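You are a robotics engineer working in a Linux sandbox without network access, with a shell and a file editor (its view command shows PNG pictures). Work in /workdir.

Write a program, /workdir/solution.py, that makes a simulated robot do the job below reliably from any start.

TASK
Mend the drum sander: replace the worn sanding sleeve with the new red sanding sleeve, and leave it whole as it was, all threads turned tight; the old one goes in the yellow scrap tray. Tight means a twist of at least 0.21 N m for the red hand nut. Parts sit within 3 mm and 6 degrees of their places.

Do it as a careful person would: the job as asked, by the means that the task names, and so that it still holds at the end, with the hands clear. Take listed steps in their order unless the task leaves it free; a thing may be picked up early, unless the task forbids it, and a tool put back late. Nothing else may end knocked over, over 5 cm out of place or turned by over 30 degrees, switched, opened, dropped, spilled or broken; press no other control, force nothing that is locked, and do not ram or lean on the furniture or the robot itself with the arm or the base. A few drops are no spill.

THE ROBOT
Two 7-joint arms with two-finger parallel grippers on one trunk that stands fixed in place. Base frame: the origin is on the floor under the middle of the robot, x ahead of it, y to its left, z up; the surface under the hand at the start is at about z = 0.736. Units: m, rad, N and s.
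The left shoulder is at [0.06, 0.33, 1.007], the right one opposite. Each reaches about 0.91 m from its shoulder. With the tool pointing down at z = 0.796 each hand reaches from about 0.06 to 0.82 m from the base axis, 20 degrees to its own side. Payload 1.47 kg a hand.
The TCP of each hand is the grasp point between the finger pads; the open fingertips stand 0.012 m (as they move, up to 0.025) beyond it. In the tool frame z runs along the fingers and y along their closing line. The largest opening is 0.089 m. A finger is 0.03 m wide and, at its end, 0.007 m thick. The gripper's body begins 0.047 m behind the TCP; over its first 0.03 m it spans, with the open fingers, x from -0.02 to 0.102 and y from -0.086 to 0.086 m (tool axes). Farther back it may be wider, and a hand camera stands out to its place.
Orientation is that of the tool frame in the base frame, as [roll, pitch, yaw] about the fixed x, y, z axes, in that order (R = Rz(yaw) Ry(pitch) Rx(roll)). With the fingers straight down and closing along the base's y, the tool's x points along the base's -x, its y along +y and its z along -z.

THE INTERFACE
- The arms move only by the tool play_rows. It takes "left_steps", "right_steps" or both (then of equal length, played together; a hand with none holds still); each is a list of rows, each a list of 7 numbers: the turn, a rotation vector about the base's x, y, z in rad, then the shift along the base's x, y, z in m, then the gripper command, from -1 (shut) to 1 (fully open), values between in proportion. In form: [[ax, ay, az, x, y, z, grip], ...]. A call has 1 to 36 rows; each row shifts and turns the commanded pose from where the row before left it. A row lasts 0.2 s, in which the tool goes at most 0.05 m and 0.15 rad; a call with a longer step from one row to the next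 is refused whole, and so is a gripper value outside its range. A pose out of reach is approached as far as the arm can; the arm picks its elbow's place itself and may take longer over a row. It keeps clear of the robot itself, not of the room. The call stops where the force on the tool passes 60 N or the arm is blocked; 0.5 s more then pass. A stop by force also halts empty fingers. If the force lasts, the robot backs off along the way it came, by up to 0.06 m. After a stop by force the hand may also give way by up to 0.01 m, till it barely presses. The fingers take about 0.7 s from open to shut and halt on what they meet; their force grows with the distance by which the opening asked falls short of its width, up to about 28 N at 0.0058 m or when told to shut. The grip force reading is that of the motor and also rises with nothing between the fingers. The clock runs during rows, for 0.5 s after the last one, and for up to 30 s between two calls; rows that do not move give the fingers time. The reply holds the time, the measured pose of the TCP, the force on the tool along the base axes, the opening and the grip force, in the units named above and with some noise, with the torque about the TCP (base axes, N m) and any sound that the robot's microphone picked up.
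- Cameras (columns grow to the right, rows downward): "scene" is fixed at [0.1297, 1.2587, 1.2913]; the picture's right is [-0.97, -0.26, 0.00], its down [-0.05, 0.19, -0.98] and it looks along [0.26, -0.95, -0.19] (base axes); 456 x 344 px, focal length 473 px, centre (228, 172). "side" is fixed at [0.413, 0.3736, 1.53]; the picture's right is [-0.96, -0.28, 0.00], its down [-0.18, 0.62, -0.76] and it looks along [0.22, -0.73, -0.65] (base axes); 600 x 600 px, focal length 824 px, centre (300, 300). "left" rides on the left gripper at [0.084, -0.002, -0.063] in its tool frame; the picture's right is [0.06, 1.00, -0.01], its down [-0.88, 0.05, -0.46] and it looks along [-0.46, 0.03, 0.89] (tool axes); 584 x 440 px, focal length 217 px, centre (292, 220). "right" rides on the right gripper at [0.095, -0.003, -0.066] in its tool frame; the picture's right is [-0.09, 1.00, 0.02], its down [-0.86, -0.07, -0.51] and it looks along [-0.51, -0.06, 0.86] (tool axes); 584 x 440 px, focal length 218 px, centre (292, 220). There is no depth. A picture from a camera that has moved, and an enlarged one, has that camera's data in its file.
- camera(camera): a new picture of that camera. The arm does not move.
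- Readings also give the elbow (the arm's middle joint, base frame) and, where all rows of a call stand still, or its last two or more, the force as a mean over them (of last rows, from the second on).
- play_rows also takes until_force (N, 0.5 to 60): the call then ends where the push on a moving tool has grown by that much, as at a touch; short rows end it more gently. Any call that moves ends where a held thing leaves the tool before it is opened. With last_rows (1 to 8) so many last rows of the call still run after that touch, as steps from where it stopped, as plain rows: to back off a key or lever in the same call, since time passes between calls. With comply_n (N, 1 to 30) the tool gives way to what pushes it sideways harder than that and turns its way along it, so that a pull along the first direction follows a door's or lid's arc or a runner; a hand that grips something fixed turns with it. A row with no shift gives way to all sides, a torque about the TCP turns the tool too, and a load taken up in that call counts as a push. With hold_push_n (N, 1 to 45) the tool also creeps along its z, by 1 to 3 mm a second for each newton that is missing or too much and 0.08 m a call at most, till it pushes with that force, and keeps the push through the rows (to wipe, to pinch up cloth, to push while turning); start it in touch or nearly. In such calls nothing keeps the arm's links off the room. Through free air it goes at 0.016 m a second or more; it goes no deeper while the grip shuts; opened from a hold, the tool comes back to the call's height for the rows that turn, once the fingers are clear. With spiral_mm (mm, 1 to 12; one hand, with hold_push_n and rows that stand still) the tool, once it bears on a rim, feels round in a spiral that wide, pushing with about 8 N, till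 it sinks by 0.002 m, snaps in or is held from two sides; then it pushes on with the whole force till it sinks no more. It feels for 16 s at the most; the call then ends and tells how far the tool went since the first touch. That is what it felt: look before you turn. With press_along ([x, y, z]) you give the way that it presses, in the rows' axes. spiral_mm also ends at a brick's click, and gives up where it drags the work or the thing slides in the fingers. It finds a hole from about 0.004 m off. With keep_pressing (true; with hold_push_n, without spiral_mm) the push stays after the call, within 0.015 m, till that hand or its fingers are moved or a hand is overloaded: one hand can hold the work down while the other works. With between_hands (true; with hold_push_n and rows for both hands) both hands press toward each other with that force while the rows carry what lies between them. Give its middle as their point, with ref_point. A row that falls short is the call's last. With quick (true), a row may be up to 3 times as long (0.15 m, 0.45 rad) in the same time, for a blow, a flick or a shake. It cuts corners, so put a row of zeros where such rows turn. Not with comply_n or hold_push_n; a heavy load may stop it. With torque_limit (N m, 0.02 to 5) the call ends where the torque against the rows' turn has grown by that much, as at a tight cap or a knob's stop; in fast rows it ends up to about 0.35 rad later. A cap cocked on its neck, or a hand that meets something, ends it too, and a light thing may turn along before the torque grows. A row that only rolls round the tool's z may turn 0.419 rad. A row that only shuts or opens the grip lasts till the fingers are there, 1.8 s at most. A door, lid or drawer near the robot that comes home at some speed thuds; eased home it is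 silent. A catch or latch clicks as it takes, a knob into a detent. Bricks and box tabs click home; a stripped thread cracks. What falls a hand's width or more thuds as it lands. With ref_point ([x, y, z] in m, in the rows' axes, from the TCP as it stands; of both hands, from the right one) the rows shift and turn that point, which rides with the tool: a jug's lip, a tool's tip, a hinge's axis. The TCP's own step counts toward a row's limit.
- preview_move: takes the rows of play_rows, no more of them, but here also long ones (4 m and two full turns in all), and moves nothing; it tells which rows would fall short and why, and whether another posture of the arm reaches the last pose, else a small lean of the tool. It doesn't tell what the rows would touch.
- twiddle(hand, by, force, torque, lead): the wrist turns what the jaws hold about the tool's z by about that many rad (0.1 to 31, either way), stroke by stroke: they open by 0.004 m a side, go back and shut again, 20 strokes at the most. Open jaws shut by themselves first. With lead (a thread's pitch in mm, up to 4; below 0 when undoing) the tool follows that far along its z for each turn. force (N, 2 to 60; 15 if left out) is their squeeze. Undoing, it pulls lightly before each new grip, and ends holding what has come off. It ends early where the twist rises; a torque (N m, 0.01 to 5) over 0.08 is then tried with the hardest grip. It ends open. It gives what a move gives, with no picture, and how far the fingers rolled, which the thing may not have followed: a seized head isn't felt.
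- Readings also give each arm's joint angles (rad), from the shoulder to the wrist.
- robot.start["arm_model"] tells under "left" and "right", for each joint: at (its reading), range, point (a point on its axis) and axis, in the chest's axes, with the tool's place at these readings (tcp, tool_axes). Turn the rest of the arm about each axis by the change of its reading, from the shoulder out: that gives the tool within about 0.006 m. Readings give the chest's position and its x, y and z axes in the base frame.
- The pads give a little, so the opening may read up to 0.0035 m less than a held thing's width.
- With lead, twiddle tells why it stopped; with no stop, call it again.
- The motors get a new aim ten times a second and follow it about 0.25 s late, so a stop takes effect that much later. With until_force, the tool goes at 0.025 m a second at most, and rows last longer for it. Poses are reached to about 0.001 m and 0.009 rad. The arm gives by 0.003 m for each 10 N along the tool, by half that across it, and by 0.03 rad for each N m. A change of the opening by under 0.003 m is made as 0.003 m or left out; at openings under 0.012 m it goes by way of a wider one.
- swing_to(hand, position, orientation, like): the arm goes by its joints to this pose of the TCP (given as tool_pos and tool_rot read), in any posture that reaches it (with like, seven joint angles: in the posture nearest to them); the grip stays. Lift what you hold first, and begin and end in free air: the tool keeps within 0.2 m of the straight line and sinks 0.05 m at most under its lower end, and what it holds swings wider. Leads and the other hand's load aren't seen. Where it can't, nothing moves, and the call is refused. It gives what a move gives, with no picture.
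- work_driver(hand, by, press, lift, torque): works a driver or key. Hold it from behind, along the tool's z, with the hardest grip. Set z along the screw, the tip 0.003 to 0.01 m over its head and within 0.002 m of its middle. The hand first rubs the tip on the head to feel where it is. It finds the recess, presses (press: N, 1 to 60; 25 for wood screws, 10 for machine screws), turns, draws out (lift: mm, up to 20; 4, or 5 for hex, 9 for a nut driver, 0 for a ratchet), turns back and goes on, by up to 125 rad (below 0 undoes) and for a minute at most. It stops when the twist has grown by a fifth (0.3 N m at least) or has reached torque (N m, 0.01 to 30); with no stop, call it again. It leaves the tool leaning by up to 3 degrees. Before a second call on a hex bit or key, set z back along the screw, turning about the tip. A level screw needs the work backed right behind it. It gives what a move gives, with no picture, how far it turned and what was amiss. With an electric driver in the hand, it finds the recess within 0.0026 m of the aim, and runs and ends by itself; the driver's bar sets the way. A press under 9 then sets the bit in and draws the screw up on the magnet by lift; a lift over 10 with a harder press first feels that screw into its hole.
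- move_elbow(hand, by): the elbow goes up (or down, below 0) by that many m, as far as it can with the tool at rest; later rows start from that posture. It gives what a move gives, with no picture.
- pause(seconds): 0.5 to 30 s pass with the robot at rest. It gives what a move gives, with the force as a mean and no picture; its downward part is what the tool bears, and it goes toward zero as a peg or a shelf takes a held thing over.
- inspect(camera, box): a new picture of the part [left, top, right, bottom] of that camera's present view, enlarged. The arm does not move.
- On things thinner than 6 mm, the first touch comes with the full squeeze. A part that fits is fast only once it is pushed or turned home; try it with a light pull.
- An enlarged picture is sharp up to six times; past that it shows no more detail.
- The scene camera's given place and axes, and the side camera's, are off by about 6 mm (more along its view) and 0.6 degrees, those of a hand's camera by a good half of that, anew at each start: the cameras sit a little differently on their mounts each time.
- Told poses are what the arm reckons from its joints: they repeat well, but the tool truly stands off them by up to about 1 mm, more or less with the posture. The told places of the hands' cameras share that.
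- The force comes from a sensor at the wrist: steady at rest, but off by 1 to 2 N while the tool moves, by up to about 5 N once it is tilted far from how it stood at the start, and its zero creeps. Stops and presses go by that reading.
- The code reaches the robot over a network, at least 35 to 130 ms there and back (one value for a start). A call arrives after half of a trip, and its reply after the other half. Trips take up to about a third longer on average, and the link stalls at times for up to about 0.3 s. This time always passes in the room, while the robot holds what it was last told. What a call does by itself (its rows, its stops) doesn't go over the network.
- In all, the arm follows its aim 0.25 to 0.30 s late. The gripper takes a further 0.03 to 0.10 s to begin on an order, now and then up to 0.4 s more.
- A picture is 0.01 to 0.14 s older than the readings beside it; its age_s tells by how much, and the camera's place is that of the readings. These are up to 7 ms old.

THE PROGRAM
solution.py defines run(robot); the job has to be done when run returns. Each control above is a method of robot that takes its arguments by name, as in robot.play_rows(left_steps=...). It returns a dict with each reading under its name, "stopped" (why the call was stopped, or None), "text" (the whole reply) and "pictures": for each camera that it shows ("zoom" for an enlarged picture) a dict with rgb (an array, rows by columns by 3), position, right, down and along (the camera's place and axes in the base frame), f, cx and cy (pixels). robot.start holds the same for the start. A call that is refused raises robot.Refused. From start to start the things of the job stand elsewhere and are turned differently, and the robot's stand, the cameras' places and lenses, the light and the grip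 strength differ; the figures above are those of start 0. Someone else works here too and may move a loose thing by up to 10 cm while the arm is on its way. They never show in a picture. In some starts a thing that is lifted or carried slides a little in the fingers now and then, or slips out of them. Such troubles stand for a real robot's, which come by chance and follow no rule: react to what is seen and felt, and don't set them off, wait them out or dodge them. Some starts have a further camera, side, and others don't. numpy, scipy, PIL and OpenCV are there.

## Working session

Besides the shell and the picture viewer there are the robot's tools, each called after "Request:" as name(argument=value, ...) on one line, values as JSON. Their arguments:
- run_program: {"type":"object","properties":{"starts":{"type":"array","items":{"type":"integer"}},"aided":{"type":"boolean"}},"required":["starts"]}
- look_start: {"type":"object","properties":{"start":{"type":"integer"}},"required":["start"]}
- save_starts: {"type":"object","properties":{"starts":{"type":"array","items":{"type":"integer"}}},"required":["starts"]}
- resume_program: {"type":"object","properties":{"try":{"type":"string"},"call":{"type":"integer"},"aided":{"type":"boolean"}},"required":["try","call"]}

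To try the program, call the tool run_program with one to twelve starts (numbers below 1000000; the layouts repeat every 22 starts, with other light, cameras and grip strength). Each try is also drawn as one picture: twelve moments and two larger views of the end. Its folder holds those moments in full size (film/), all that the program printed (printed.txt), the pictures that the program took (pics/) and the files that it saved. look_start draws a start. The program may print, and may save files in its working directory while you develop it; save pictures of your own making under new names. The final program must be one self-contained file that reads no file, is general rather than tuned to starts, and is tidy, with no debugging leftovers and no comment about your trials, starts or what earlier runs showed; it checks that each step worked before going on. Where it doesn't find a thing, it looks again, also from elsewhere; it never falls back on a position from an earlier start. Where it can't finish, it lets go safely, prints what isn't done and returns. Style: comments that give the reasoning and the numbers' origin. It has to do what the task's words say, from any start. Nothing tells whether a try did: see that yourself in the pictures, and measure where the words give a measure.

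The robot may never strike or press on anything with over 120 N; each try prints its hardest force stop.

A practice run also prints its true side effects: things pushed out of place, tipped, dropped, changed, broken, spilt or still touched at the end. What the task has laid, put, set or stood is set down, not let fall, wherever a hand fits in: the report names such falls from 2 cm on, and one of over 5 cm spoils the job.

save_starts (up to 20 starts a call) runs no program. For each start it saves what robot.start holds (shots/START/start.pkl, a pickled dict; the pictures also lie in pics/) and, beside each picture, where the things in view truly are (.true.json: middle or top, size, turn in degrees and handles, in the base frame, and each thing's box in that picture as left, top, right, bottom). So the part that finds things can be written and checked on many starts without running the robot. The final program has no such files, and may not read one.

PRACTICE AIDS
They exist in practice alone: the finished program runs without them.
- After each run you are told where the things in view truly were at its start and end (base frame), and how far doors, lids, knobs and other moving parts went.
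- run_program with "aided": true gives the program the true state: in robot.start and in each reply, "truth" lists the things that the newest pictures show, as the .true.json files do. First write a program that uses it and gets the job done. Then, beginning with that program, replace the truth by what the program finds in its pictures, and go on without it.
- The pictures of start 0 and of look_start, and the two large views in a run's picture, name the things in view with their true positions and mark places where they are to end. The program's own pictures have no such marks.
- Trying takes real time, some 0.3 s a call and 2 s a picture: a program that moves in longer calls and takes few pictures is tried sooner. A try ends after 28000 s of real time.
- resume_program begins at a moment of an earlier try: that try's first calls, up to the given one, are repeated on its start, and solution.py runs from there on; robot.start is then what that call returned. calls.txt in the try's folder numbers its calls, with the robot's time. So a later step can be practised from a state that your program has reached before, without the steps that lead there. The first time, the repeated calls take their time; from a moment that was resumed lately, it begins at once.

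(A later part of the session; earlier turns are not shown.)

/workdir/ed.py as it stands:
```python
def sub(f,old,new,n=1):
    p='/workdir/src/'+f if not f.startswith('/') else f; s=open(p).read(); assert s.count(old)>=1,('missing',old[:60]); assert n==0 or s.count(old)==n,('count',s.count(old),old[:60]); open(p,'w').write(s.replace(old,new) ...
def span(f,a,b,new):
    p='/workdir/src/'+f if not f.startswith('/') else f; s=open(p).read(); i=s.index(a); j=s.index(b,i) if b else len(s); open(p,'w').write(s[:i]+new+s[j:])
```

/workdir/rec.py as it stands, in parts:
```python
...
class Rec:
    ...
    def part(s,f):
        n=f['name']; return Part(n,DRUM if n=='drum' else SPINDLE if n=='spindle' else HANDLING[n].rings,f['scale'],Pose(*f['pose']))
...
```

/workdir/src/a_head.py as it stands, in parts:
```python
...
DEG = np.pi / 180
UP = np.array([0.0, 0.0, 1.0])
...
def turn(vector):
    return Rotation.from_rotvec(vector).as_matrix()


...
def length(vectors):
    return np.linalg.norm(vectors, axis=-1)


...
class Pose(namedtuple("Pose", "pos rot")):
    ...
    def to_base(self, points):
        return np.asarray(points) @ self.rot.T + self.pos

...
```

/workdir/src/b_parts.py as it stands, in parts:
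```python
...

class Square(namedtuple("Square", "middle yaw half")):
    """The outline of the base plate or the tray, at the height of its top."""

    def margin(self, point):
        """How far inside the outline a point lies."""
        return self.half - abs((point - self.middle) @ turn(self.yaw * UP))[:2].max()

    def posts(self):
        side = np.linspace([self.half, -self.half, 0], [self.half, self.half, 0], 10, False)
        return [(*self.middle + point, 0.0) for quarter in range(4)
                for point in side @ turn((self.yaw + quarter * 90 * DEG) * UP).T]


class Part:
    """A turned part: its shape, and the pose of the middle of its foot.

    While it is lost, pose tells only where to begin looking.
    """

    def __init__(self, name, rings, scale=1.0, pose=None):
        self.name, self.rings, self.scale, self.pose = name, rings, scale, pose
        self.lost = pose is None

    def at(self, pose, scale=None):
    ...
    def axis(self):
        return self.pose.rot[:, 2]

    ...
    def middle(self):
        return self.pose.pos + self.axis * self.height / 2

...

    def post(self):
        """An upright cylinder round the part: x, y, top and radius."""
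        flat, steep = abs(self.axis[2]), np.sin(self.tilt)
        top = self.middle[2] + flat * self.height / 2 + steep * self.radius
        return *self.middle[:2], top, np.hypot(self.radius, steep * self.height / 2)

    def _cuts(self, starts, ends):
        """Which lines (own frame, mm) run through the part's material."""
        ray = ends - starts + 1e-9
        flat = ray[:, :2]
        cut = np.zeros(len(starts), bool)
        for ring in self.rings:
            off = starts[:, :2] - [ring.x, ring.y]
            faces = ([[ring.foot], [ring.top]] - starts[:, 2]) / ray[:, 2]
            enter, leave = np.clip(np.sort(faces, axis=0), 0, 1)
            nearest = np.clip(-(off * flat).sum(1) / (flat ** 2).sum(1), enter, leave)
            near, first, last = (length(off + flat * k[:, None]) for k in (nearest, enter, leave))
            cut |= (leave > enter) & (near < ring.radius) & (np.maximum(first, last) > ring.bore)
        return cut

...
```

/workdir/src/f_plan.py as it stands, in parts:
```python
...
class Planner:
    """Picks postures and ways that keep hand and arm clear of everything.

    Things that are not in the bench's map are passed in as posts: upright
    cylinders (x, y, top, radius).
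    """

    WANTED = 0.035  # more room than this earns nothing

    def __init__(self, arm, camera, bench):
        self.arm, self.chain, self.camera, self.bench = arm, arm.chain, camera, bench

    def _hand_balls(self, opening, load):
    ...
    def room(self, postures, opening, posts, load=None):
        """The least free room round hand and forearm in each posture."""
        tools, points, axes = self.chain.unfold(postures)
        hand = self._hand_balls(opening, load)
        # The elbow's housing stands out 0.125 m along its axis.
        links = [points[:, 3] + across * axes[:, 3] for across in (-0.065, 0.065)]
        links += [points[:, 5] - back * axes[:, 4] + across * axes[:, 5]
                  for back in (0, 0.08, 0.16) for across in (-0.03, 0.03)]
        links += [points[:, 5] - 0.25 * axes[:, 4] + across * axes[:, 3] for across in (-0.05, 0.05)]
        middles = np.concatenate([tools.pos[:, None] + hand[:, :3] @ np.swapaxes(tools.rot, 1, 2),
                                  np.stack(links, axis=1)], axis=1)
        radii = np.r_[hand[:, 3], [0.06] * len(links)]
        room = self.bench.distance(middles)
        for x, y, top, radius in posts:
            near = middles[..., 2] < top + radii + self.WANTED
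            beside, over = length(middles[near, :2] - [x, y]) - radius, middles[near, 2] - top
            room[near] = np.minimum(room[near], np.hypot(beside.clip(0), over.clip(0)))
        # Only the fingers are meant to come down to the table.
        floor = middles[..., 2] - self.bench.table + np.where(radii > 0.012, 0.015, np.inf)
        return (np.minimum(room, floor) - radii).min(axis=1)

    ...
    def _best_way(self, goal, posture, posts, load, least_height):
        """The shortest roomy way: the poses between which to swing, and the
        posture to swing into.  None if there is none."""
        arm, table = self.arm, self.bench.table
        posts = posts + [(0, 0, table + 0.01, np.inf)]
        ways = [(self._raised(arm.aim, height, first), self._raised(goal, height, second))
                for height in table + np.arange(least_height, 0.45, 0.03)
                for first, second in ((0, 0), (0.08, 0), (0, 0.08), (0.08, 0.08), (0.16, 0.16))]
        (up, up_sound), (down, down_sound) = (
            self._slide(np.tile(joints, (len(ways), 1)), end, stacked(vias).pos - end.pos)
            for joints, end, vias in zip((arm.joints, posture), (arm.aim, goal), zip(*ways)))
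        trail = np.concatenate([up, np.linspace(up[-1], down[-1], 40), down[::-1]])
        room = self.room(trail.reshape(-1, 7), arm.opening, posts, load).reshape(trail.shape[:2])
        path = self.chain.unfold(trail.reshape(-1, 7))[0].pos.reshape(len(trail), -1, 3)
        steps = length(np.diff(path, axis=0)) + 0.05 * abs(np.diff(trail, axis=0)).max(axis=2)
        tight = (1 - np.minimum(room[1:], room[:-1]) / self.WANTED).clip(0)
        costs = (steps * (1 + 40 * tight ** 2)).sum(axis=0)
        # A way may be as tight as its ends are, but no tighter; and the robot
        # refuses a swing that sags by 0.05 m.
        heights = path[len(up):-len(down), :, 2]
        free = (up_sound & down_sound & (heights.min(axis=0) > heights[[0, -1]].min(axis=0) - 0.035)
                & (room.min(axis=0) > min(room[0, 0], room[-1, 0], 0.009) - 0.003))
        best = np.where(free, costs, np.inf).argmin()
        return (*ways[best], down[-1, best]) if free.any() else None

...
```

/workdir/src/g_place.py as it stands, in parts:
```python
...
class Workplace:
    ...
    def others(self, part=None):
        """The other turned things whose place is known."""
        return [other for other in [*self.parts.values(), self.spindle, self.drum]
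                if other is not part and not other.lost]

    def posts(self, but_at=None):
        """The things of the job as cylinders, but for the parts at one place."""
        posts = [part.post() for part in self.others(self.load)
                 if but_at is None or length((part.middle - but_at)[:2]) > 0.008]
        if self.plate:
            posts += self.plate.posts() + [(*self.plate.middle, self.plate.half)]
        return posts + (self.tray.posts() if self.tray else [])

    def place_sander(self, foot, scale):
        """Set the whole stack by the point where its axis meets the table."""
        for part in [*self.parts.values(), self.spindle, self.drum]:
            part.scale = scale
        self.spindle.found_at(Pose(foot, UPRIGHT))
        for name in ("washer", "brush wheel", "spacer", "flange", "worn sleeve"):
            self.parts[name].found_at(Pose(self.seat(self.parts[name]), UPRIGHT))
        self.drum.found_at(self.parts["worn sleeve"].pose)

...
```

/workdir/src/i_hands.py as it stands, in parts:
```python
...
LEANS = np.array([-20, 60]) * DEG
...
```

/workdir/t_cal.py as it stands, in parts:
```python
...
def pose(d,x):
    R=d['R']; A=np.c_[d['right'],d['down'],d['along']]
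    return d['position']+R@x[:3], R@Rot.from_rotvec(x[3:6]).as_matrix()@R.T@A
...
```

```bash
                           for angle in range(0, 360, 30)]) + np.r_[spot[:2], self.bench.table + 0.36]
        tools = [self.camera.tool_for(place, bearing(place), 20 * DEG) for place in places]
        near = spot + 0.01 * UP + grid(0.02, 0.01)
        dislikes = 0.05 * np.array([np.any([other.hides(near, place) for other in self.others()], axis=0).mean()
                                    for place in places])
        views = []
        for _ in range(2):
            self.go_to_best(tools, dislikes)
            views.append(self.camera.look_closely(spot + 0.01 * UP, 0.09))
            dislikes = dislikes + (0.17 - length(places - views[-1].camera.pos)).clip(0)
        return views

    def examine(self, part, spot):
        """Look for a part within 5 cm of a spot, however it may lie."""
        views, others = self.look_from_two_sides(spot), self.others(part)
        guesses = []
        if length((spot - self.spindle.middle)[:2]) < 0.05:
            # It may have come back onto the spindle, at any height.
            heights = np.arange(self.seat(part)[2] - MM, self.spindle_top + 2 * MM, 1.5 * MM)
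            guesses.append(best_guess(
                [guess for height in heights
                 for guess in part.at(Pose(np.r_[self.spindle.middle[:2], height], UPRIGHT)).spins()],
                views, grid(2 * MM, MM), others))
        # Flat, propped on an edge, on its side, and upside down where that differs.
        for tilt in (0, 20, 90, 160, 180)[:5 if len(part.rings) > 1 else 3]:
            turns = range(0, 360, 12) if tilt % 180 else range(0, 60 if part is self.nut else 1, 10)
            ways = [part.resting(spot + tile, turn(angle * DEG * UP) @ turn([tilt * DEG, 0, 0]))
                    for tile in grid(0.034, 0.033) for angle in turns]
            guess = best_guess(ways, views[:1], grid(0.017, 1.5 * MM), others)
            depths = np.outer(np.arange(-15, 40) * MM, unit(views[0].camera.pos - guess.middle))
            guesses.append(best_guess([guess], views, depths, others))
        found, match = max((fit(guess, views, [0.003] * 3 + [0.15] * 3 + [0], others) for guess in guesses),
                           key=lambda result: result[1])
        red = np.concatenate([view.is_colour("red", view.outline(found, others)[1]) for view in views])
        if match > GOOD_MATCH and (red.mean() > 0.25) == HANDLING[part.name].red:
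            part.found_at(found.pose)
        return not part.lost

    def changed_spots(self, part):
        """Where the table looks other than in the survey, the likeliest first."""
        points = self.bench.points(0.008, split=2)
        known = self.first_parts + self.others()
        changes = np.array([change(view, self.look_from(view.tool), points, known) for view in self.first_views])
        share = np.nansum(changes, axis=0) / (np.isfinite(changes).sum(axis=0) + 0.5)
        score = disc_mean(share * (self.bench.heights < 5), part.radius / 0.005)
        score /= 1 + length(points - part.middle) / 0.5
        return [points[cell] - 0.008 * UP for cell in peaks(score, 0.03)[:6]]

    def seek(self, part):
        """Find a lost part: under its last known place, on top of the
        sander, or wherever something new lies."""
        self.arm.set_fingers(0.0)
        spots = [np.r_[part.middle[:2], self.bench.table]]
        if length((part.middle - self.spindle.middle)[:2]) < 0.12:
            spots.insert(0, self.seat(part) - 0.01 * UP)
        if not (any(self.examine(part, spot) for spot in spots)
                or any(self.examine(part, spot) for spot in self.changed_spots(part))):
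            raise Trouble("it is nowhere to be seen")


E
cat > src/i_hands.py <<'E'
# ---------------------------------------------------------- taking, putting

# Beyond these leans the camera, or the hand's back, would meet the table.
LEANS = np.array([-20, 60]) * DEG
SLEEVE_SQUEEZE = 3.3 * MM  # gives about 10 N, under which a sleeve stays round


def righting(part, rot):
    """The turn about the closing line that sets a held part most nearly
    upright, and the tilt that is then left."""
    needed = np.arctan2(np.cross(part.axis, UP) @ rot[:, 1], part.axis[2])
    turns = np.clip(needed + 2 * np.pi * np.array([0, -1, 1]), *(LEANS - lean_of(rot)))
    left = abs(wrapped(needed - turns))
    return turns[left.argmin()], left.min()


class Handler(Scout):
    """Takes parts and puts them down."""

    def opening_for(self, part):
        """Fingers open this far pass the part with 7 mm a side."""
        return (2 * part.radius if part is self.nut else HANDLING[part.name].width * part.mm) + 0.014

    def grip_pose(self, part, heading, lean):
        """The tool pose that takes a part.

        The more the hand leans, the nearer an upright part's axis runs to the
        fingers' low corner, for only that corner reaches down beside it.  The
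        nut stays farther in, since two of its lobes have to meet each pad.
        """
        how, rot = HANDLING[part.name], attitude(heading, lean)
        tip, slope = fingertip(how.width * part.mm), abs(np.sin(lean))
        if part.tilt > 45 * DEG:
            room = part.middle[2] - part.lowest - 0.002 - FINGER_HALF_WIDTH * slope
            return Pose(part.middle - rot @ [0, 0, tip - min(0.012, room / np.cos(lean))], rot)
        across = FINGER_HALF_WIDTH * np.clip(lean / DEG / (45 if part.rings is NUT else 20), -1, 1)
        height = how.tips * part.mm + (FINGER_HALF_WIDTH - abs(across)) * slope
        return Pose(part.pose.to_base(height * UP) - rot @ [-across, 0, tip], rot)

    def lean_for(self, part):
        """The least lean with which the part can be handled at the spindle."""
        seated, least = part.at(Pose(self.seat(part), UPRIGHT)), HANDLING[part.name].lean * DEG
        for lean in least + np.arange(0, 22, 3) * DEG:
            tool = self.grip_pose(seated, bearing(seated.middle), lean)
            if spare_reach(tool.shifted((self.lift_at(seated.pose.pos) + 0.01) * UP)) > 0.006:
                break
        return lean

    def across_flats(self, heading, rounding=np.round):
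        """The nearest heading at which each pad meets two lobes of the nut."""
        lobe = np.arctan2(self.nut.pose.rot[1, 0], self.nut.pose.rot[0, 0])
        return lobe + rounding((heading - lobe) / (60 * DEG)) * 60 * DEG

    def approach(self, part):
        """Go over a part, and return the tool pose that takes it."""
        facing, wanted = bearing(part.middle), self.lean_for(part)
        if 8 * DEG < part.tilt < 172 * DEG:
            # The fingers have to close along its one level diameter.
            headings = np.arctan2(part.axis[1], part.axis[0]) + np.array([0, np.pi])
        elif part is self.nut:
            headings = self.across_flats(facing) + np.arange(6) * 60 * DEG
        else:
            headings = facing + np.arange(-165, 166, 15) * DEG
        leans = wanted + np.array([0, 5, 10]) * DEG
        if not self.on_spindle(part.middle):
            leans = np.r_[leans, np.arange(LEANS[0], LEANS[1], 12 * DEG)]
        tools, dislikes = [], []
        for heading in headings:
            for lean in leans:
                tools.append(self.grip_pose(part, heading, lean))
                swing, tilt = righting(part, tools[-1].rot)
                awkward = min(abs(lean + swing - wanted), 0.25) + 0.2 * tilt
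                dislikes.append(0.004 * abs(wrapped(heading - facing)) + 0.1 * awkward)
        return self.go_to_best(tools, np.array(dislikes), self.lift_for(part), part.middle)

    def lift_for(self, part):
        return max(self.lift_at(np.r_[part.middle[:2], part.lowest]),
                   0.0 if self.on_spindle(part.middle) else 0.045)

    def take(self, part):
        """Take a part off the spindle or up from where it lies."""
        self.arm.set_fingers(self.opening_for(part))
        planned = part.middle
        tool = self.approach(part)
        if not self.on_spindle(planned):
            if not self.confirm(part) or length(part.middle - planned) > 0.008:
                raise Trouble("it is not where it was")
        self.tried.append(tool)
        heading = heading_of(tool.rot)
        if part is self.nut and abs(part.axis[2]) > np.cos(8 * DEG):
            heading = self.across_flats(heading)
        tool, lift = self.grip_pose(part, heading, lean_of(tool.rot)), self.lift_for(part)
        self.arm.settle(tool.shifted(lift * UP))
        self.come_down_on(part, tool)
        self.grasp(part)
        self.rise(lift)
        self.tried.pop()

    def come_down_on(self, part, tool):
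        """Lower the open fingers round a part.

        The washer and the flange leave no room for error in height, so for
        them the fingertips feel the table, or the washer's face on the hub.
        """
        arm, how = self.arm, HANDLING[part.name]
        on_hub = part.rings is WASHER and self.on_spindle(part.middle)
        by_touch = on_hub or part.height < 0.01 and not self.on_spindle(part.middle)
        if on_hub:
            arm.set_fingers(2 * part.radius - 0.011)
        # The tips come forward as the fingers shut.
        gain = (fingertip(how.width * part.mm) - fingertip(arm.opening)) * -tool.rot[2, 2]
        error = 0.0
        if arm.feel(tool.pos[2] - 0.006 * by_touch):
            error = arm.tool.pos[2] + gain + 0.7 * MM - on_hub * part.height - tool.pos[2]
            if error > (0.004 if by_touch else 0.006):
                raise Trouble("the fingers met something on the way down")
        if on_hub:
            arm.go(arm.aim.shifted(0.003 * UP))
            arm.set_fingers(self.opening_for(part))
            self.correct_heights(error)
        elif by_touch:
            part.pose = part.pose.shifted(error * UP)
        if by_touch or error > 0:
            arm.settle(tool.shifted(error * UP), tolerance=(1.5, 1.5, 0.35))

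    def grasp(self, part):
        arm, width = self.arm, HANDLING[part.name].width * part.mm
        arm.set_fingers(width - SLEEVE_SQUEEZE if part.rings is SLEEVE else 0.0)
        if arm.squeeze < 3 or not width - 0.004 < arm.opening < self.opening_for(part) - 0.012:
            part.lost = True
            raise Trouble("the fingers did not get it")
        arm.least_opening = arm.opening - 0.008
        self.hold = part, arm.tool

    def let_go(self):
        part, self.hold = self.load, None
        self.arm.set_fingers(self.opening_for(part))

    def rise(self, lift):
        """Go straight up; a part that catches on the spindle is not forced."""
        if self.arm.feel(self.arm.tool.pos[2] + lift, force=10):
            raise Trouble("something catches on the way up")

    def measure_load(self):
        """See how the part sits in the fingers now; returns the picture."""
        part, tool = self.load, self.arm.tool
        closing = tool.rot[:, 1]
        view = self.camera.look_closely(part.middle, min(part.radius, 0.03) + 0.02)
        centred = part.pose.shifted(-closing * tool.to_own(part.middle)[1])
        pivot = tool.to_base([0, 0, fingertip(self.arm.opening)])
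        # Between two flat pads it can only slide along them and swing.
        for most, reach in ((12, 0.012), (90, 0.02)):
            guesses = [part.at(centred.turned(swing * DEG * closing, pivot))
                       for swing in range(-most, most + 1, 4)]
            guess = best_guess(guesses, [view], grid(reach, MM, tool.rot.T[::2]), [self.spindle])
            guess = best_guess(guess.spins(), [view], grid(0.002, MM, tool.rot.T[::2]), [self.spindle])
            found, match = fit(guess, [view], [0.003] * 3 + [0.03] * 3 + [0], [self.spindle])
            if match > GOOD_MATCH:
                part.pose = found.pose
                return view
        raise Trouble("it cannot be made out in the fingers")

    def tool_for(self, foot, heading=None):
        """The tool pose that has the held part on that point, as upright as may be."""
        part, tool = self.load, self.arm.tool
        swing, _ = righting(part, tool.rot)
        goal = tool.turned(tool.rot[:, 1] * swing * (abs(swing) > 2 * DEG), part.middle)
        if heading is not None:
            goal = goal.turned((heading - heading_of(goal.rot)) * UP, part.middle)
        turned = part.at(part.pose.carried(tool, goal))
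        base = turned.pose.pos if turned.tilt < 5 * DEG else np.r_[turned.middle[:2], turned.lowest]
        return goal.shifted(foot - base)

    def ways_to_put(self, foot):
        turns = np.arange(-120, 121, 15) * DEG
        return [self.tool_for(foot, bearing(foot) + angle) for angle in turns], 0.004 * abs(turns)

    def carry_over(self, foot):
        self.go_to_best(*self.ways_to_put(foot), self.lift_at(foot), foot, self.opening_for(self.load))

    def parking_spot(self, part):
        """A bare spot near the sander with room for the part and the hand."""
        spots = self.bench.points(0.0).reshape(-1, 3)
        room = self.bench.bare_radius().ravel()
        for x, y, _, radius in self.posts():
            room = np.minimum(room, length(spots[:, :2] - [x, y]) - radius)
        room -= max(part.radius, self.opening_for(part) / 2 + 0.01)
        # The arm works best some 0.55 m from its shoulder.
        span = length((spots - SHOULDER)[:, :2])
        appeal = (np.minimum(room, 0.04) - 0.05 * length(spots - self.spindle.pose.pos)
                  - 0.3 * np.maximum(abs(span - 0.55) - 0.07, 0))
        options = []
        while len(options) < 10 and room.max() > 0.005:
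            best = np.where(room > 0.005, appeal, -np.inf).argmax()
            tools, dislikes = self.ways_to_put(spots[best])
            merits = self.planner.rate(tools, 0.08, self.opening_for(part), self.posts())[0]
            options.append((appeal[best] + (merits - dislikes).max(), best))
            room[length(spots - spots[best]) < 0.04] = 0
        if not options:
            raise Trouble("there is no free spot on the table")
        return spots[max(options)[1]]

    def lower_load(self, height, force):
        """Lower the held part toward a height; tells whether it met anything."""
        return self.arm.feel(self.arm.tool.pos[2] + height - self.load.lowest, force)

    def set_down(self, spot):
        """Lower the held part, which is over spot, until it stands."""
        part = self.load
        self.measure_load()
        self.arm.go(self.tool_for(spot + 0.07 * UP))
        # A touch too high up may only mean that the part has slid meanwhile.
        touched = self.lower_load(spot[2] - 0.012, force=3)
        if self.load.lowest > spot[2] + 0.005:
            self.measure_load()
        if not touched or self.load.lowest > spot[2] + 0.005:
            self.bench.shun(spot)
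            raise Trouble("it did not come down where it should")
        self.let_go()
        self.rise(self.lift_at(spot))
        part.lost = part.tilt > 10 * DEG
        if not part.lost:
            part.pose = Pose(np.r_[part.pose.pos[:2], spot[2]], turn(np.cross(part.axis, UP)) @ part.pose.rot)
        if part.lost or not self.confirm(part):
            raise Trouble("it does not stand upright where it was put")

    def park(self, part):
        spot = self.parking_spot(part)
        self.carry_over(spot)
        self.set_down(spot)

    def scrap(self, part):
        """Stand the held part in the middle of the tray."""
        def tray_in_sight():
            return self.sight_tray([self.camera.look()], self.tray.middle, reach=0.2)

        planned = self.tray.middle
        self.carry_over(np.r_[planned[:2], self.bench.table + TRAY_FLOOR])
        if not (tray_in_sight() or self.sight_tray(
                [self.look_from(view.tool) for view in self.first_views[1::3]], planned, reach=0.4)):
            raise Trouble("the scrap tray is not in sight")
        if length(self.tray.middle - planned) > 0.012:
            raise Trouble("the scrap tray is not where it was")
        self.set_down(np.r_[self.tray.middle[:2], self.bench.table + TRAY_FLOOR])
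        if tray_in_sight() and self.tray.margin(part.middle) < part.radius:
            raise Trouble("it does not stand in the scrap tray")

    def line_up(self):
        """Hold the part upright and on the axis, just over the spindle."""
        part = self.load
        for _ in range(4):
            view = self.measure_load()
            if part.rings is SLEEVE:
                # The drum shows through the sleeve, so the camera's errors drop out.
                guess = best_guess([self.drum], [view], grid(0.004, MM), [part, self.spindle])
                drum, match = fit(guess, [view], [0.003, 0.003, 0.002] + [0] * 4, [part, self.spindle])
                if match > GOOD_MATCH:
                    self.drum.pose = Pose(np.r_[drum.middle[:2], self.drum.pose.pos[2]], UPRIGHT)
            if not self.well_held():
                raise Trouble("it has slid in the fingers")
            axis = (self.drum if part.rings is SLEEVE else self.spindle).pose.pos
            goal, before = self.tool_for(np.r_[axis[:2], self.spindle_top + 0.008]), self.arm.tool
            self.arm.settle(goal, tolerance=(0.35, 0.35, 2.0))
            if (length((goal.pos - before.pos)[:2]) < 0.002
                    and length(turn_between(before.rot, goal.rot)) < 3 * DEG):
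                return

    def well_held(self):
        """Whether the load sits about as it has to for work at the spindle."""
        part = self.load
        seated = part.at(Pose(self.seat(part), UPRIGHT))
        tool = self.tool_for(seated.pose.pos)
        lean = lean_of(tool.rot)
        return (righting(part, self.arm.tool.rot)[1] < DEG and -4 * DEG < lean - self.lean_for(part) < 14 * DEG
                and abs(tool.pos[2] - self.grip_pose(seated, 0, lean).pos[2] - 0.003) < 0.007)

    def mount(self, part):
        """Slide the held part down the spindle onto its seat."""
        seat = self.seat(part)
        self.carry_over(seat)
        self.line_up()
        for _ in range(4):
            self.lower_load(seat[2] - 0.006, force=5)
            if self.load.pose.pos[2] > seat[2] + 0.003:
                self.measure_load()
            if self.load.pose.pos[2] < seat[2] + 0.003:
                break
            self.arm.feel_round(8)
        else:
            raise Trouble("it does not go down to its seat")
        self.let_go()
        part.pose = Pose(seat, UPRIGHT)
        self.rise(self.lift_at(seat))
        if not self.confirm(part, reach=0.003):
            raise Trouble("it is not to be seen on its seat")


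E
cat > src/j_job.py <<'E'
# ------------------------------------------------------------------- the job

TIGHT = 0.33  # N m: the 0.21 asked for, and a margin for friction and the sensor


class Job(Handler):
    """The nut, and the order of the work."""

    def __init__(self, robot):
        super().__init__(robot)
        self.steps = [("take off", name, self.park)
                      for name in ("hand nut", "washer", "brush wheel", "spacer", "flange")]
        self.steps.append(("scrap", "worn sleeve", self.scrap))
        self.steps += [("put on", name, self.mount)
                       for name in ("new sleeve", "flange", "spacer", "brush wheel", "washer")]
        self.steps.append(("screw on", "hand nut", self.screw_on))

    def stroke_range(self):
        """The lean, and the headings between which the hand can swing on the nut."""
        headings = bearing(self.spindle.middle) + np.arange(-130, 131, 10) * DEG
        nut, best = self.nut.at(Pose(self.seat(self.nut), UPRIGHT)), (0, 0, 0, 0)
        for lean in np.arange(0, 22, 3) * DEG:
            tools = [self.grip_pose(nut, heading, lean) for heading in headings]
            free = self.planner.rate(tools, 0.04, 0.06, self.posts(but_at=nut.middle))[0] > 0.008
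            free &= [spare_reach(tool.shifted(0.04 * UP)) > 0.004 for tool in tools]
            for span in ndimage.find_objects(ndimage.label(free)[0]):
                first, last = headings[span][[0, -1]]
                best = max(best, ((last - first + DEG) // (60 * DEG), -lean, first, last))
        if not best[0]:
            raise Trouble("there is no room to turn the nut")
        return -best[1], best[2], best[3]

    def measure_sander(self):
        """Fix axis, heights and scale from close by, and from several sides."""
        lean, first, last = self.stroke_range()
        nut, wheel, views = self.nut, self.parts["brush wheel"], []
        self.arm.set_fingers(WIDEST)
        for heading in np.linspace(last, first, 3):
            self.go_to_best([self.grip_pose(nut, heading, lean)], lift=0.035, work=nut.middle)
            views.append(self.camera.look_closely(nut.pose.pos, 0.05))
        guesses = [guess for rise in np.arange(-4, 5) * MM
                   for guess in nut.at(nut.pose.shifted(rise * UP)).spins()]
        nut, nut_match = fit(best_guess(guesses, views, grid(3 * MM, MM)), views,
                             [0.003] * 3 + [0, 0, 0.2, 0.03])
        guesses = [wheel.at(Pose(nut.pose.pos - drop * UP, UPRIGHT), nut.scale)
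                   for drop in np.arange(35, 47) * MM]
        wheel, wheel_match = fit(best_guess(guesses, views, grid(MM, MM), [nut]), views,
                                 [0.003] * 3 + [0, 0, 0, 0.03], [nut])
        if min(nut_match, wheel_match) < 0.4:
            raise Trouble("the sander does not look as expected")
        scale = (nut.scale + wheel.scale) / 2
        self.bench.table = wheel.pose.pos[2] - HANDLING[wheel.name].seat * scale * MM
        self.nut.found_at(nut.pose)
        self.place_sander(np.r_[nut.pose.pos[:2], self.bench.table], scale)
        self.plate = self.plate._replace(half=scale * PLATE_HALF)

    def sight_nut(self):
        """Measure how high the nut sits on the spindle, and how it is turned."""
        nut = self.nut
        view = self.camera.look_closely(nut.middle, 0.045)
        centred = Pose(np.r_[self.spindle.middle[:2], nut.pose.pos[2]], turn(self.across_flats(0) * UP))
        guess = best_guess(nut.at(centred).spins(), [view], np.outer(np.arange(-8, 9) * MM, UP))
        found, match = fit(guess, [view], [0.0001, 0.0001, 0.003, 0, 0, 0.2, 0])
        if match < 0.3:
            nut.lost = True
            raise Trouble("it is not to be seen on the spindle")
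        nut.pose = Pose(np.r_[centred.pos[:2], found.pose.pos[2]], found.pose.rot)

    def steps_to(self, heading, step=0.3):
        """Even steps of the hand's turn; only an upright hand may take long ones."""
        angle = heading - heading_of(self.arm.aim.rot)
        count = int(abs(angle) / min(step, 0.14 if abs(self.arm.aim.rot[:2, 2]).max() > 1e-3 else 0.4)) + 1
        return [angle / count] * count

    def twist(self, steps, **options):
        """Turn the nut row by row (anticlockwise from above is positive),
        and follow its thread; returns why that stopped early, if it did."""
        aim = self.arm.aim
        return self.arm.play([aim.turned(angle * UP, self.spindle.middle).shifted(PITCH * angle / (2 * np.pi) * UP)
                              for angle in np.cumsum(steps)], **options)

    def torque(self):
        """The torque on the hand about the spindle; a nut resisting tightening gives over 0."""
        arm = self.arm
        return (arm.moment + np.cross(arm.tool.pos - self.spindle.middle, arm.force))[2]

    def regrip_nut(self, heading, rounding, lean):
        """Let go of the nut, swing round it to about a heading and take it
        again.  Returns the torque reading of the free hand there."""
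        arm, nut = self.arm, self.nut
        if self.hold:
            self.let_go()
        self.sight_nut()
        steps = [0] + self.steps_to(self.across_flats(heading, rounding)) + [0]
        headings = heading_of(arm.aim.rot) + np.cumsum(steps)
        if arm.play([self.grip_pose(nut, between, lean) for between in headings]):
            raise Trouble("the hand cannot swing round the nut")
        if length(arm.tool.pos - arm.aim.pos) > MM:
            arm.settle(arm.aim)
        zero = self.torque()
        self.grasp(nut)
        return zero

    def reach_round_nut(self, heading, lean):
        """Bring the open fingers down on both sides of the nut."""
        arm, nut = self.arm, self.nut
        arm.set_fingers(self.opening_for(nut))
        tool = self.go_to_best([self.grip_pose(nut, heading, lean)], lift=0.025, work=nut.middle)
        arm.settle(tool.shifted(0.025 * UP))
        self.come_down_on(nut, tool)

    def undo_nut(self):
        """Unscrew the nut and lift it off."""
        arm, nut = self.arm, self.nut
        lean, first, last = self.stroke_range()
        self.reach_round_nut(first, lean)
        turned = 0.0
        while turned < 2 * np.pi * 0.022 / PITCH:
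            self.regrip_nut(first - DEG, np.ceil, lean)
            steps = self.steps_to(last)
            if self.twist(steps):
                raise Trouble("it does not turn")
            turned += max(sum(steps), 0.5)
            # The thread lets go some 4 mm under the spindle's end.
            if self.load.pose.pos[2] > self.spindle_top - 0.007:
                aim = arm.aim
                if not arm.feel(aim.pos[2] + 0.006, force=4):
                    return self.rise(self.lift_for(self.load))
                arm.play([aim])
        raise Trouble("it does not come off its thread")

    def tighten(self, heading, zero):
        """Turn on in steps so small that the twist overshoots little, though
        it rises steeply at the end; tells whether the nut came tight."""
        for _ in range(4):
            self.twist(self.steps_to(heading, 0.01)[:36], torque_limit=max(0.03, TIGHT + zero - self.torque()))
            if self.torque() - zero > TIGHT - 0.03:
                return True
        return False

    def screw_on(self, nut):
        """Start the held nut on the thread, run it down and tighten it."""
        arm, seat = self.arm, self.seat(nut)
        lean, first, last = self.stroke_range()
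        self.carry_over(seat)
        self.line_up()
        # It sinks 5 mm over the spindle's end before the thread begins.
        self.lower_load(self.spindle_top - 0.012, force=4)
        if self.load.pose.pos[2] > self.spindle_top - 0.0025:
            arm.feel_round(6)
            self.lower_load(self.spindle_top - 0.012, force=4)
        if abs(lean_of(arm.aim.rot) - lean) > 3 * DEG:
            self.let_go()
            self.rise(0.025)
            self.reach_round_nut(last, lean)

        turned, snug = 0.0, False
        while turned < 2 * np.pi * 0.019 / PITCH:
            zero = self.regrip_nut(last + DEG, np.floor, lean)
            if snug and self.tighten(first, zero):
                break
            # A millimetre's lead presses it onto the thread with 3 N.
            arm.aim = arm.aim.shifted(-MM * UP)
            near = self.load.pose.pos[2] < seat[2] + 0.004
            steps = self.steps_to(first, 0.08 if near else 0.3)
            snug = self.twist(steps, torque_limit=0.1) or self.torque() - zero > 0.08
            turned += max(-sum(steps), 0.5)
        else:
            raise Trouble("it does not take to the thread")
        self.let_go()
        self.sight_nut()
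        self.rise(0.025)
        if nut.pose.pos[2] > seat[2] + 0.0028:
            raise Trouble("it binds short of its seat")

    def transfer(self, part, put):
        """Take a part and put it somewhere, and try anew after a mishap.

        A part that has fallen over or sits badly in the fingers is first
        stood on a free spot, as upright as the hand can turn it.
        """
        self.tried, failures = [], 0
        for _ in range(10):
            try:
                if not self.hold:
                    failures = 0
                    if part.lost:
                        self.seek(part)
                    if part is self.nut and self.on_spindle(part.middle):
                        self.undo_nut()
                    else:
                        self.take(part)
                self.measure_load()
                if put == self.park or self.well_held() and failures < 2:
                    return put(part)
                self.park(part)
            except Trouble as trouble:
                print(f"{part.name}: {trouble}; trying again")
                failures += 1
                self.back_off(part, isinstance(trouble, Dropped), give_up=failures > 2)
        raise Trouble(f"the {part.name} could not be moved")

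    def back_off(self, part, dropped, give_up):
        """After a mishap, get the hand up into free air.  What it cannot or
        should not keep, it first stands on whatever is below."""
        arm = self.arm
        try:
            if self.hold and not dropped:
                if not give_up and not arm.feel(arm.tool.pos[2] + max(0, self.lift_at(self.load.pose.pos)), 8):
                    return
                self.lower_load(self.bench.table - 0.02, force=3)
        except Trouble as trouble:
            print(f"{part.name}: {trouble}")
        if self.hold:
            self.let_go()
            part.lost = True
        arm.set_fingers(self.opening_for(part))
        at_sander = length((arm.tool.pos - self.spindle.middle)[:2]) < 0.04
        height = self.spindle_top + 0.04 if at_sander else self.bench.table + 0.11
        if arm.tool.pos[2] < height:
            arm.feel(height, 10)

    def mend(self):
        left = Arm(self.robot, "left")
        left.go(Pose(np.array([0.28, 0.48, 1.2]), left.tool.rot))
        for offset in ([0, 0, 0], [0.03, 0.05, 0.02], [0.05, 0.02, -0.02]):
            try:
                self.survey(offset)
                self.measure_sander()
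                break
            except Trouble as trouble:
                print(f"{trouble}; looking again from elsewhere")
                self.withdraw()
        else:
            raise Trouble("the things of the job were not found")
        while self.steps:
            _, name, put = self.steps[0]
            self.transfer(self.parts[name], put)
            self.steps.pop(0)

    def withdraw(self):
        """Put down what is held, and take the hand up out of the way."""
        if self.hold:
            self.back_off(self.load, dropped=False, give_up=True)
        if self.planner:
            self.go_to_best([self.camera.tool_for([0.55, y, 1.2]) for y in (-0.1, 0.0, 0.1)])


def run(robot):
    job = Job(robot)
    for stage in (job.mend, job.withdraw):
        try:
            stage()
        except Trouble as trouble:
            print(f"Stopped: {trouble}.")
    if job.steps:
        print("Not done: " + ", ".join(f"{verb} the {name}" for verb, name, _ in job.steps) + ".")
    else:
        print("The new sleeve is on, the nut is tight and the old sleeve is in the tray.")
E
python3 - <<'E'
import sys; sys.path.insert(0,'/workdir')
from ed import *
f='/workdir/dev_tail.py'
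sub(f,"_touch0 = Job.touch","_touch0 = Job.correct_heights")
sub(f,"e = _touch0(self, h); _log('TOUCHERR %.1f' % (e * 1000)); return e","_touch0(self, h); _log('TOUCHERR %.1f' % (h * 1000))")
sub(f,"Job.touch = _touch","Job.correct_heights = _touch")
sub(f,"np.arccos(min(1, -R[2, 2])) / DEG","lean_of(R) / DEG")
sub(f,"            r = getattr(s._r, name)(**k); _ST['n'] += 1\n","            try: r = getattr(s._r, name)(**k); _ST['n'] += 1\n            except s.Refused as e: _log('REFUSED', _where(), str(e)[:150], k.get('position'), np.round(k.get('like', 0), 2)); raise\n")
sub(f,"q.axis[:2] / DEG,","q.axis[:2] / DEG, 'T%.0f' % (q.tilt / DEG),")
sub('/workdir/rec.py',"HANDLING[n].colour if n in HANDLING else None,","")
sub(f,"tray=j.tray,","tray=j.tray and tuple(j.tray), plate=j.plate and tuple(j.plate),")
sub(f,"tool=tuple(v.tool), w=v.opening,","tool=tuple(v.tool), err=self.error.copy(), w=v.opening,")
sub('/workdir/rec.py',"v.calibrate(s.d['error'])","v.calibrate(d['err'] if np.any(d.get('err',0)) else s.d['error'])")
sub('/workdir/t_bench.py',"[r.d['tray']]*(r.d['tray'] is not None)","[t[0] for t in [r.d['tray']] if t]")
sub('/workdir/t_mock.py',"j.tray=r.d['tray']","j.tray=Square(*r.d['tray']); j.plate=Square(*r.d['plate'])")
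sub('/workdir/t_mock.py',"j.parts[n].pose=Pose(*p)","j.parts[n].found_at(Pose(*p))")
E
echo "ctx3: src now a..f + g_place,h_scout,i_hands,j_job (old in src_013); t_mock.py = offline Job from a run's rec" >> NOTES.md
./build.sh && python3 -m pyflakes solution.py 2>/dev/null | head
```

```text
1943 solution.py
```

```bash
cd /workdir && python3 - <<'E'
import sys; sys.path.insert(0,'/workdir')
from ed import *
span('b_parts.py','    def post(self):','    def _cuts','''    def posts(self):
        """Upright cylinders round the part's rings."""
        flat, steep, posts = abs(self.axis[2]), np.sin(self.tilt), []
        for ring in self.rings:
            radius, half = ring.radius * self.mm, (ring.top - ring.foot) / 2 * self.mm
            x, y, z = self.pose.to_base(np.multiply([ring.x, ring.y, ring.foot], self.mm) + half * UP)
            reach = flat * half + steep * radius
            posts.append(Post(x, y, z - reach, z + reach, np.hypot(radius, steep * half)))
        return posts

''')
span('b_parts.py','    def posts(self):\n        side','\n\nclass Part','''    def posts(self, solid):
        side = np.linspace([self.half, -self.half, 0], [self.half, self.half, 0], 10, False)
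        rim = self.middle + np.vstack([side @ turn((self.yaw + k * 90 * DEG) * UP).T for k in range(4)])
        core = [Post(*self.middle[:2], 0.0, self.middle[2], self.half)] if solid else []
        return core + [Post(x, y, 0.0, top, 0.0) for x, y, top in rim]
''')
sub('b_parts.py','''class Square(''','''# An upright cylinder that the hand has to keep out of.
Post = namedtuple("Post", "x y foot top radius")


class Square(''')
sub('b_parts.py','''61.1)]


# An upright''','''61.1)]

# An upright''')
span('f_plan.py','        for x, y, top, radius in posts:','        # Only the fingers','''        for post in posts:
            beyond = np.maximum(middles[..., 2] - post.top, post.foot - middles[..., 2]).clip(0)
            near = beyond < radii + self.WANTED
            beside = (length(middles[near, :2] - [post.x, post.y]) - post.radius).clip(0)
            room[near] = np.minimum(room[near], np.hypot(beside, beyond[near]))
''')
sub('f_plan.py','[(0, 0, table + 0.01, np.inf)]','[Post(0, 0, 0, table + 0.01, np.inf)]')
sub('f_plan.py','''passed in as posts: upright
    cylinders (x, y, top, radius).''','passed in as posts.')
span('g_place.py','        posts = [part.post()','    def place_sander','''        posts = [post for part in self.others(self.load) for post in part.posts()
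                 if but_at is None or length((part.middle - but_at)[:2]) > 0.008]
        for square in filter(None, (self.plate, self.tray)):
            posts += square.posts(solid=square is self.plate)
        return posts

''')
sub('i_hands.py','''        for x, y, _, radius in self.posts():
            room = np.minimum(room, length(spots[:, :2] - [x, y]) - radius)''','''        for post in self.posts():
            room = np.minimum(room, length(spots[:, :2] - [post.x, post.y]) - post.radius)
        room = np.minimum(room, length((spots - self.tray.middle)[:, :2]) - self.tray.half)''')
sub('i_hands.py','np.arange(LEANS[0], LEANS[1], 12 * DEG)','np.linspace(*LEANS, 8)')
E
./build.sh; cat > sm.sh <<'E'
#!/bin/bash
# sm.sh RUNNUMBER : one summary per start
for d in $(ls -d runs/$1_* | sort -t t -k3 -n); do echo "== $d $(grep ^END $d/log.txt | cut -d' ' -f2-11)"; grep -n "^SAY\|^REFUSED\|leant\|^HARNESS" $d/log.txt | grep -v "The new sleeve is on" | sed 's/; trying again//; s/SAY //' | cut -c1-${2:-150} | head -${3:-8}; done
E
chmod +x sm.sh
```

```text
1952 solution.py
```

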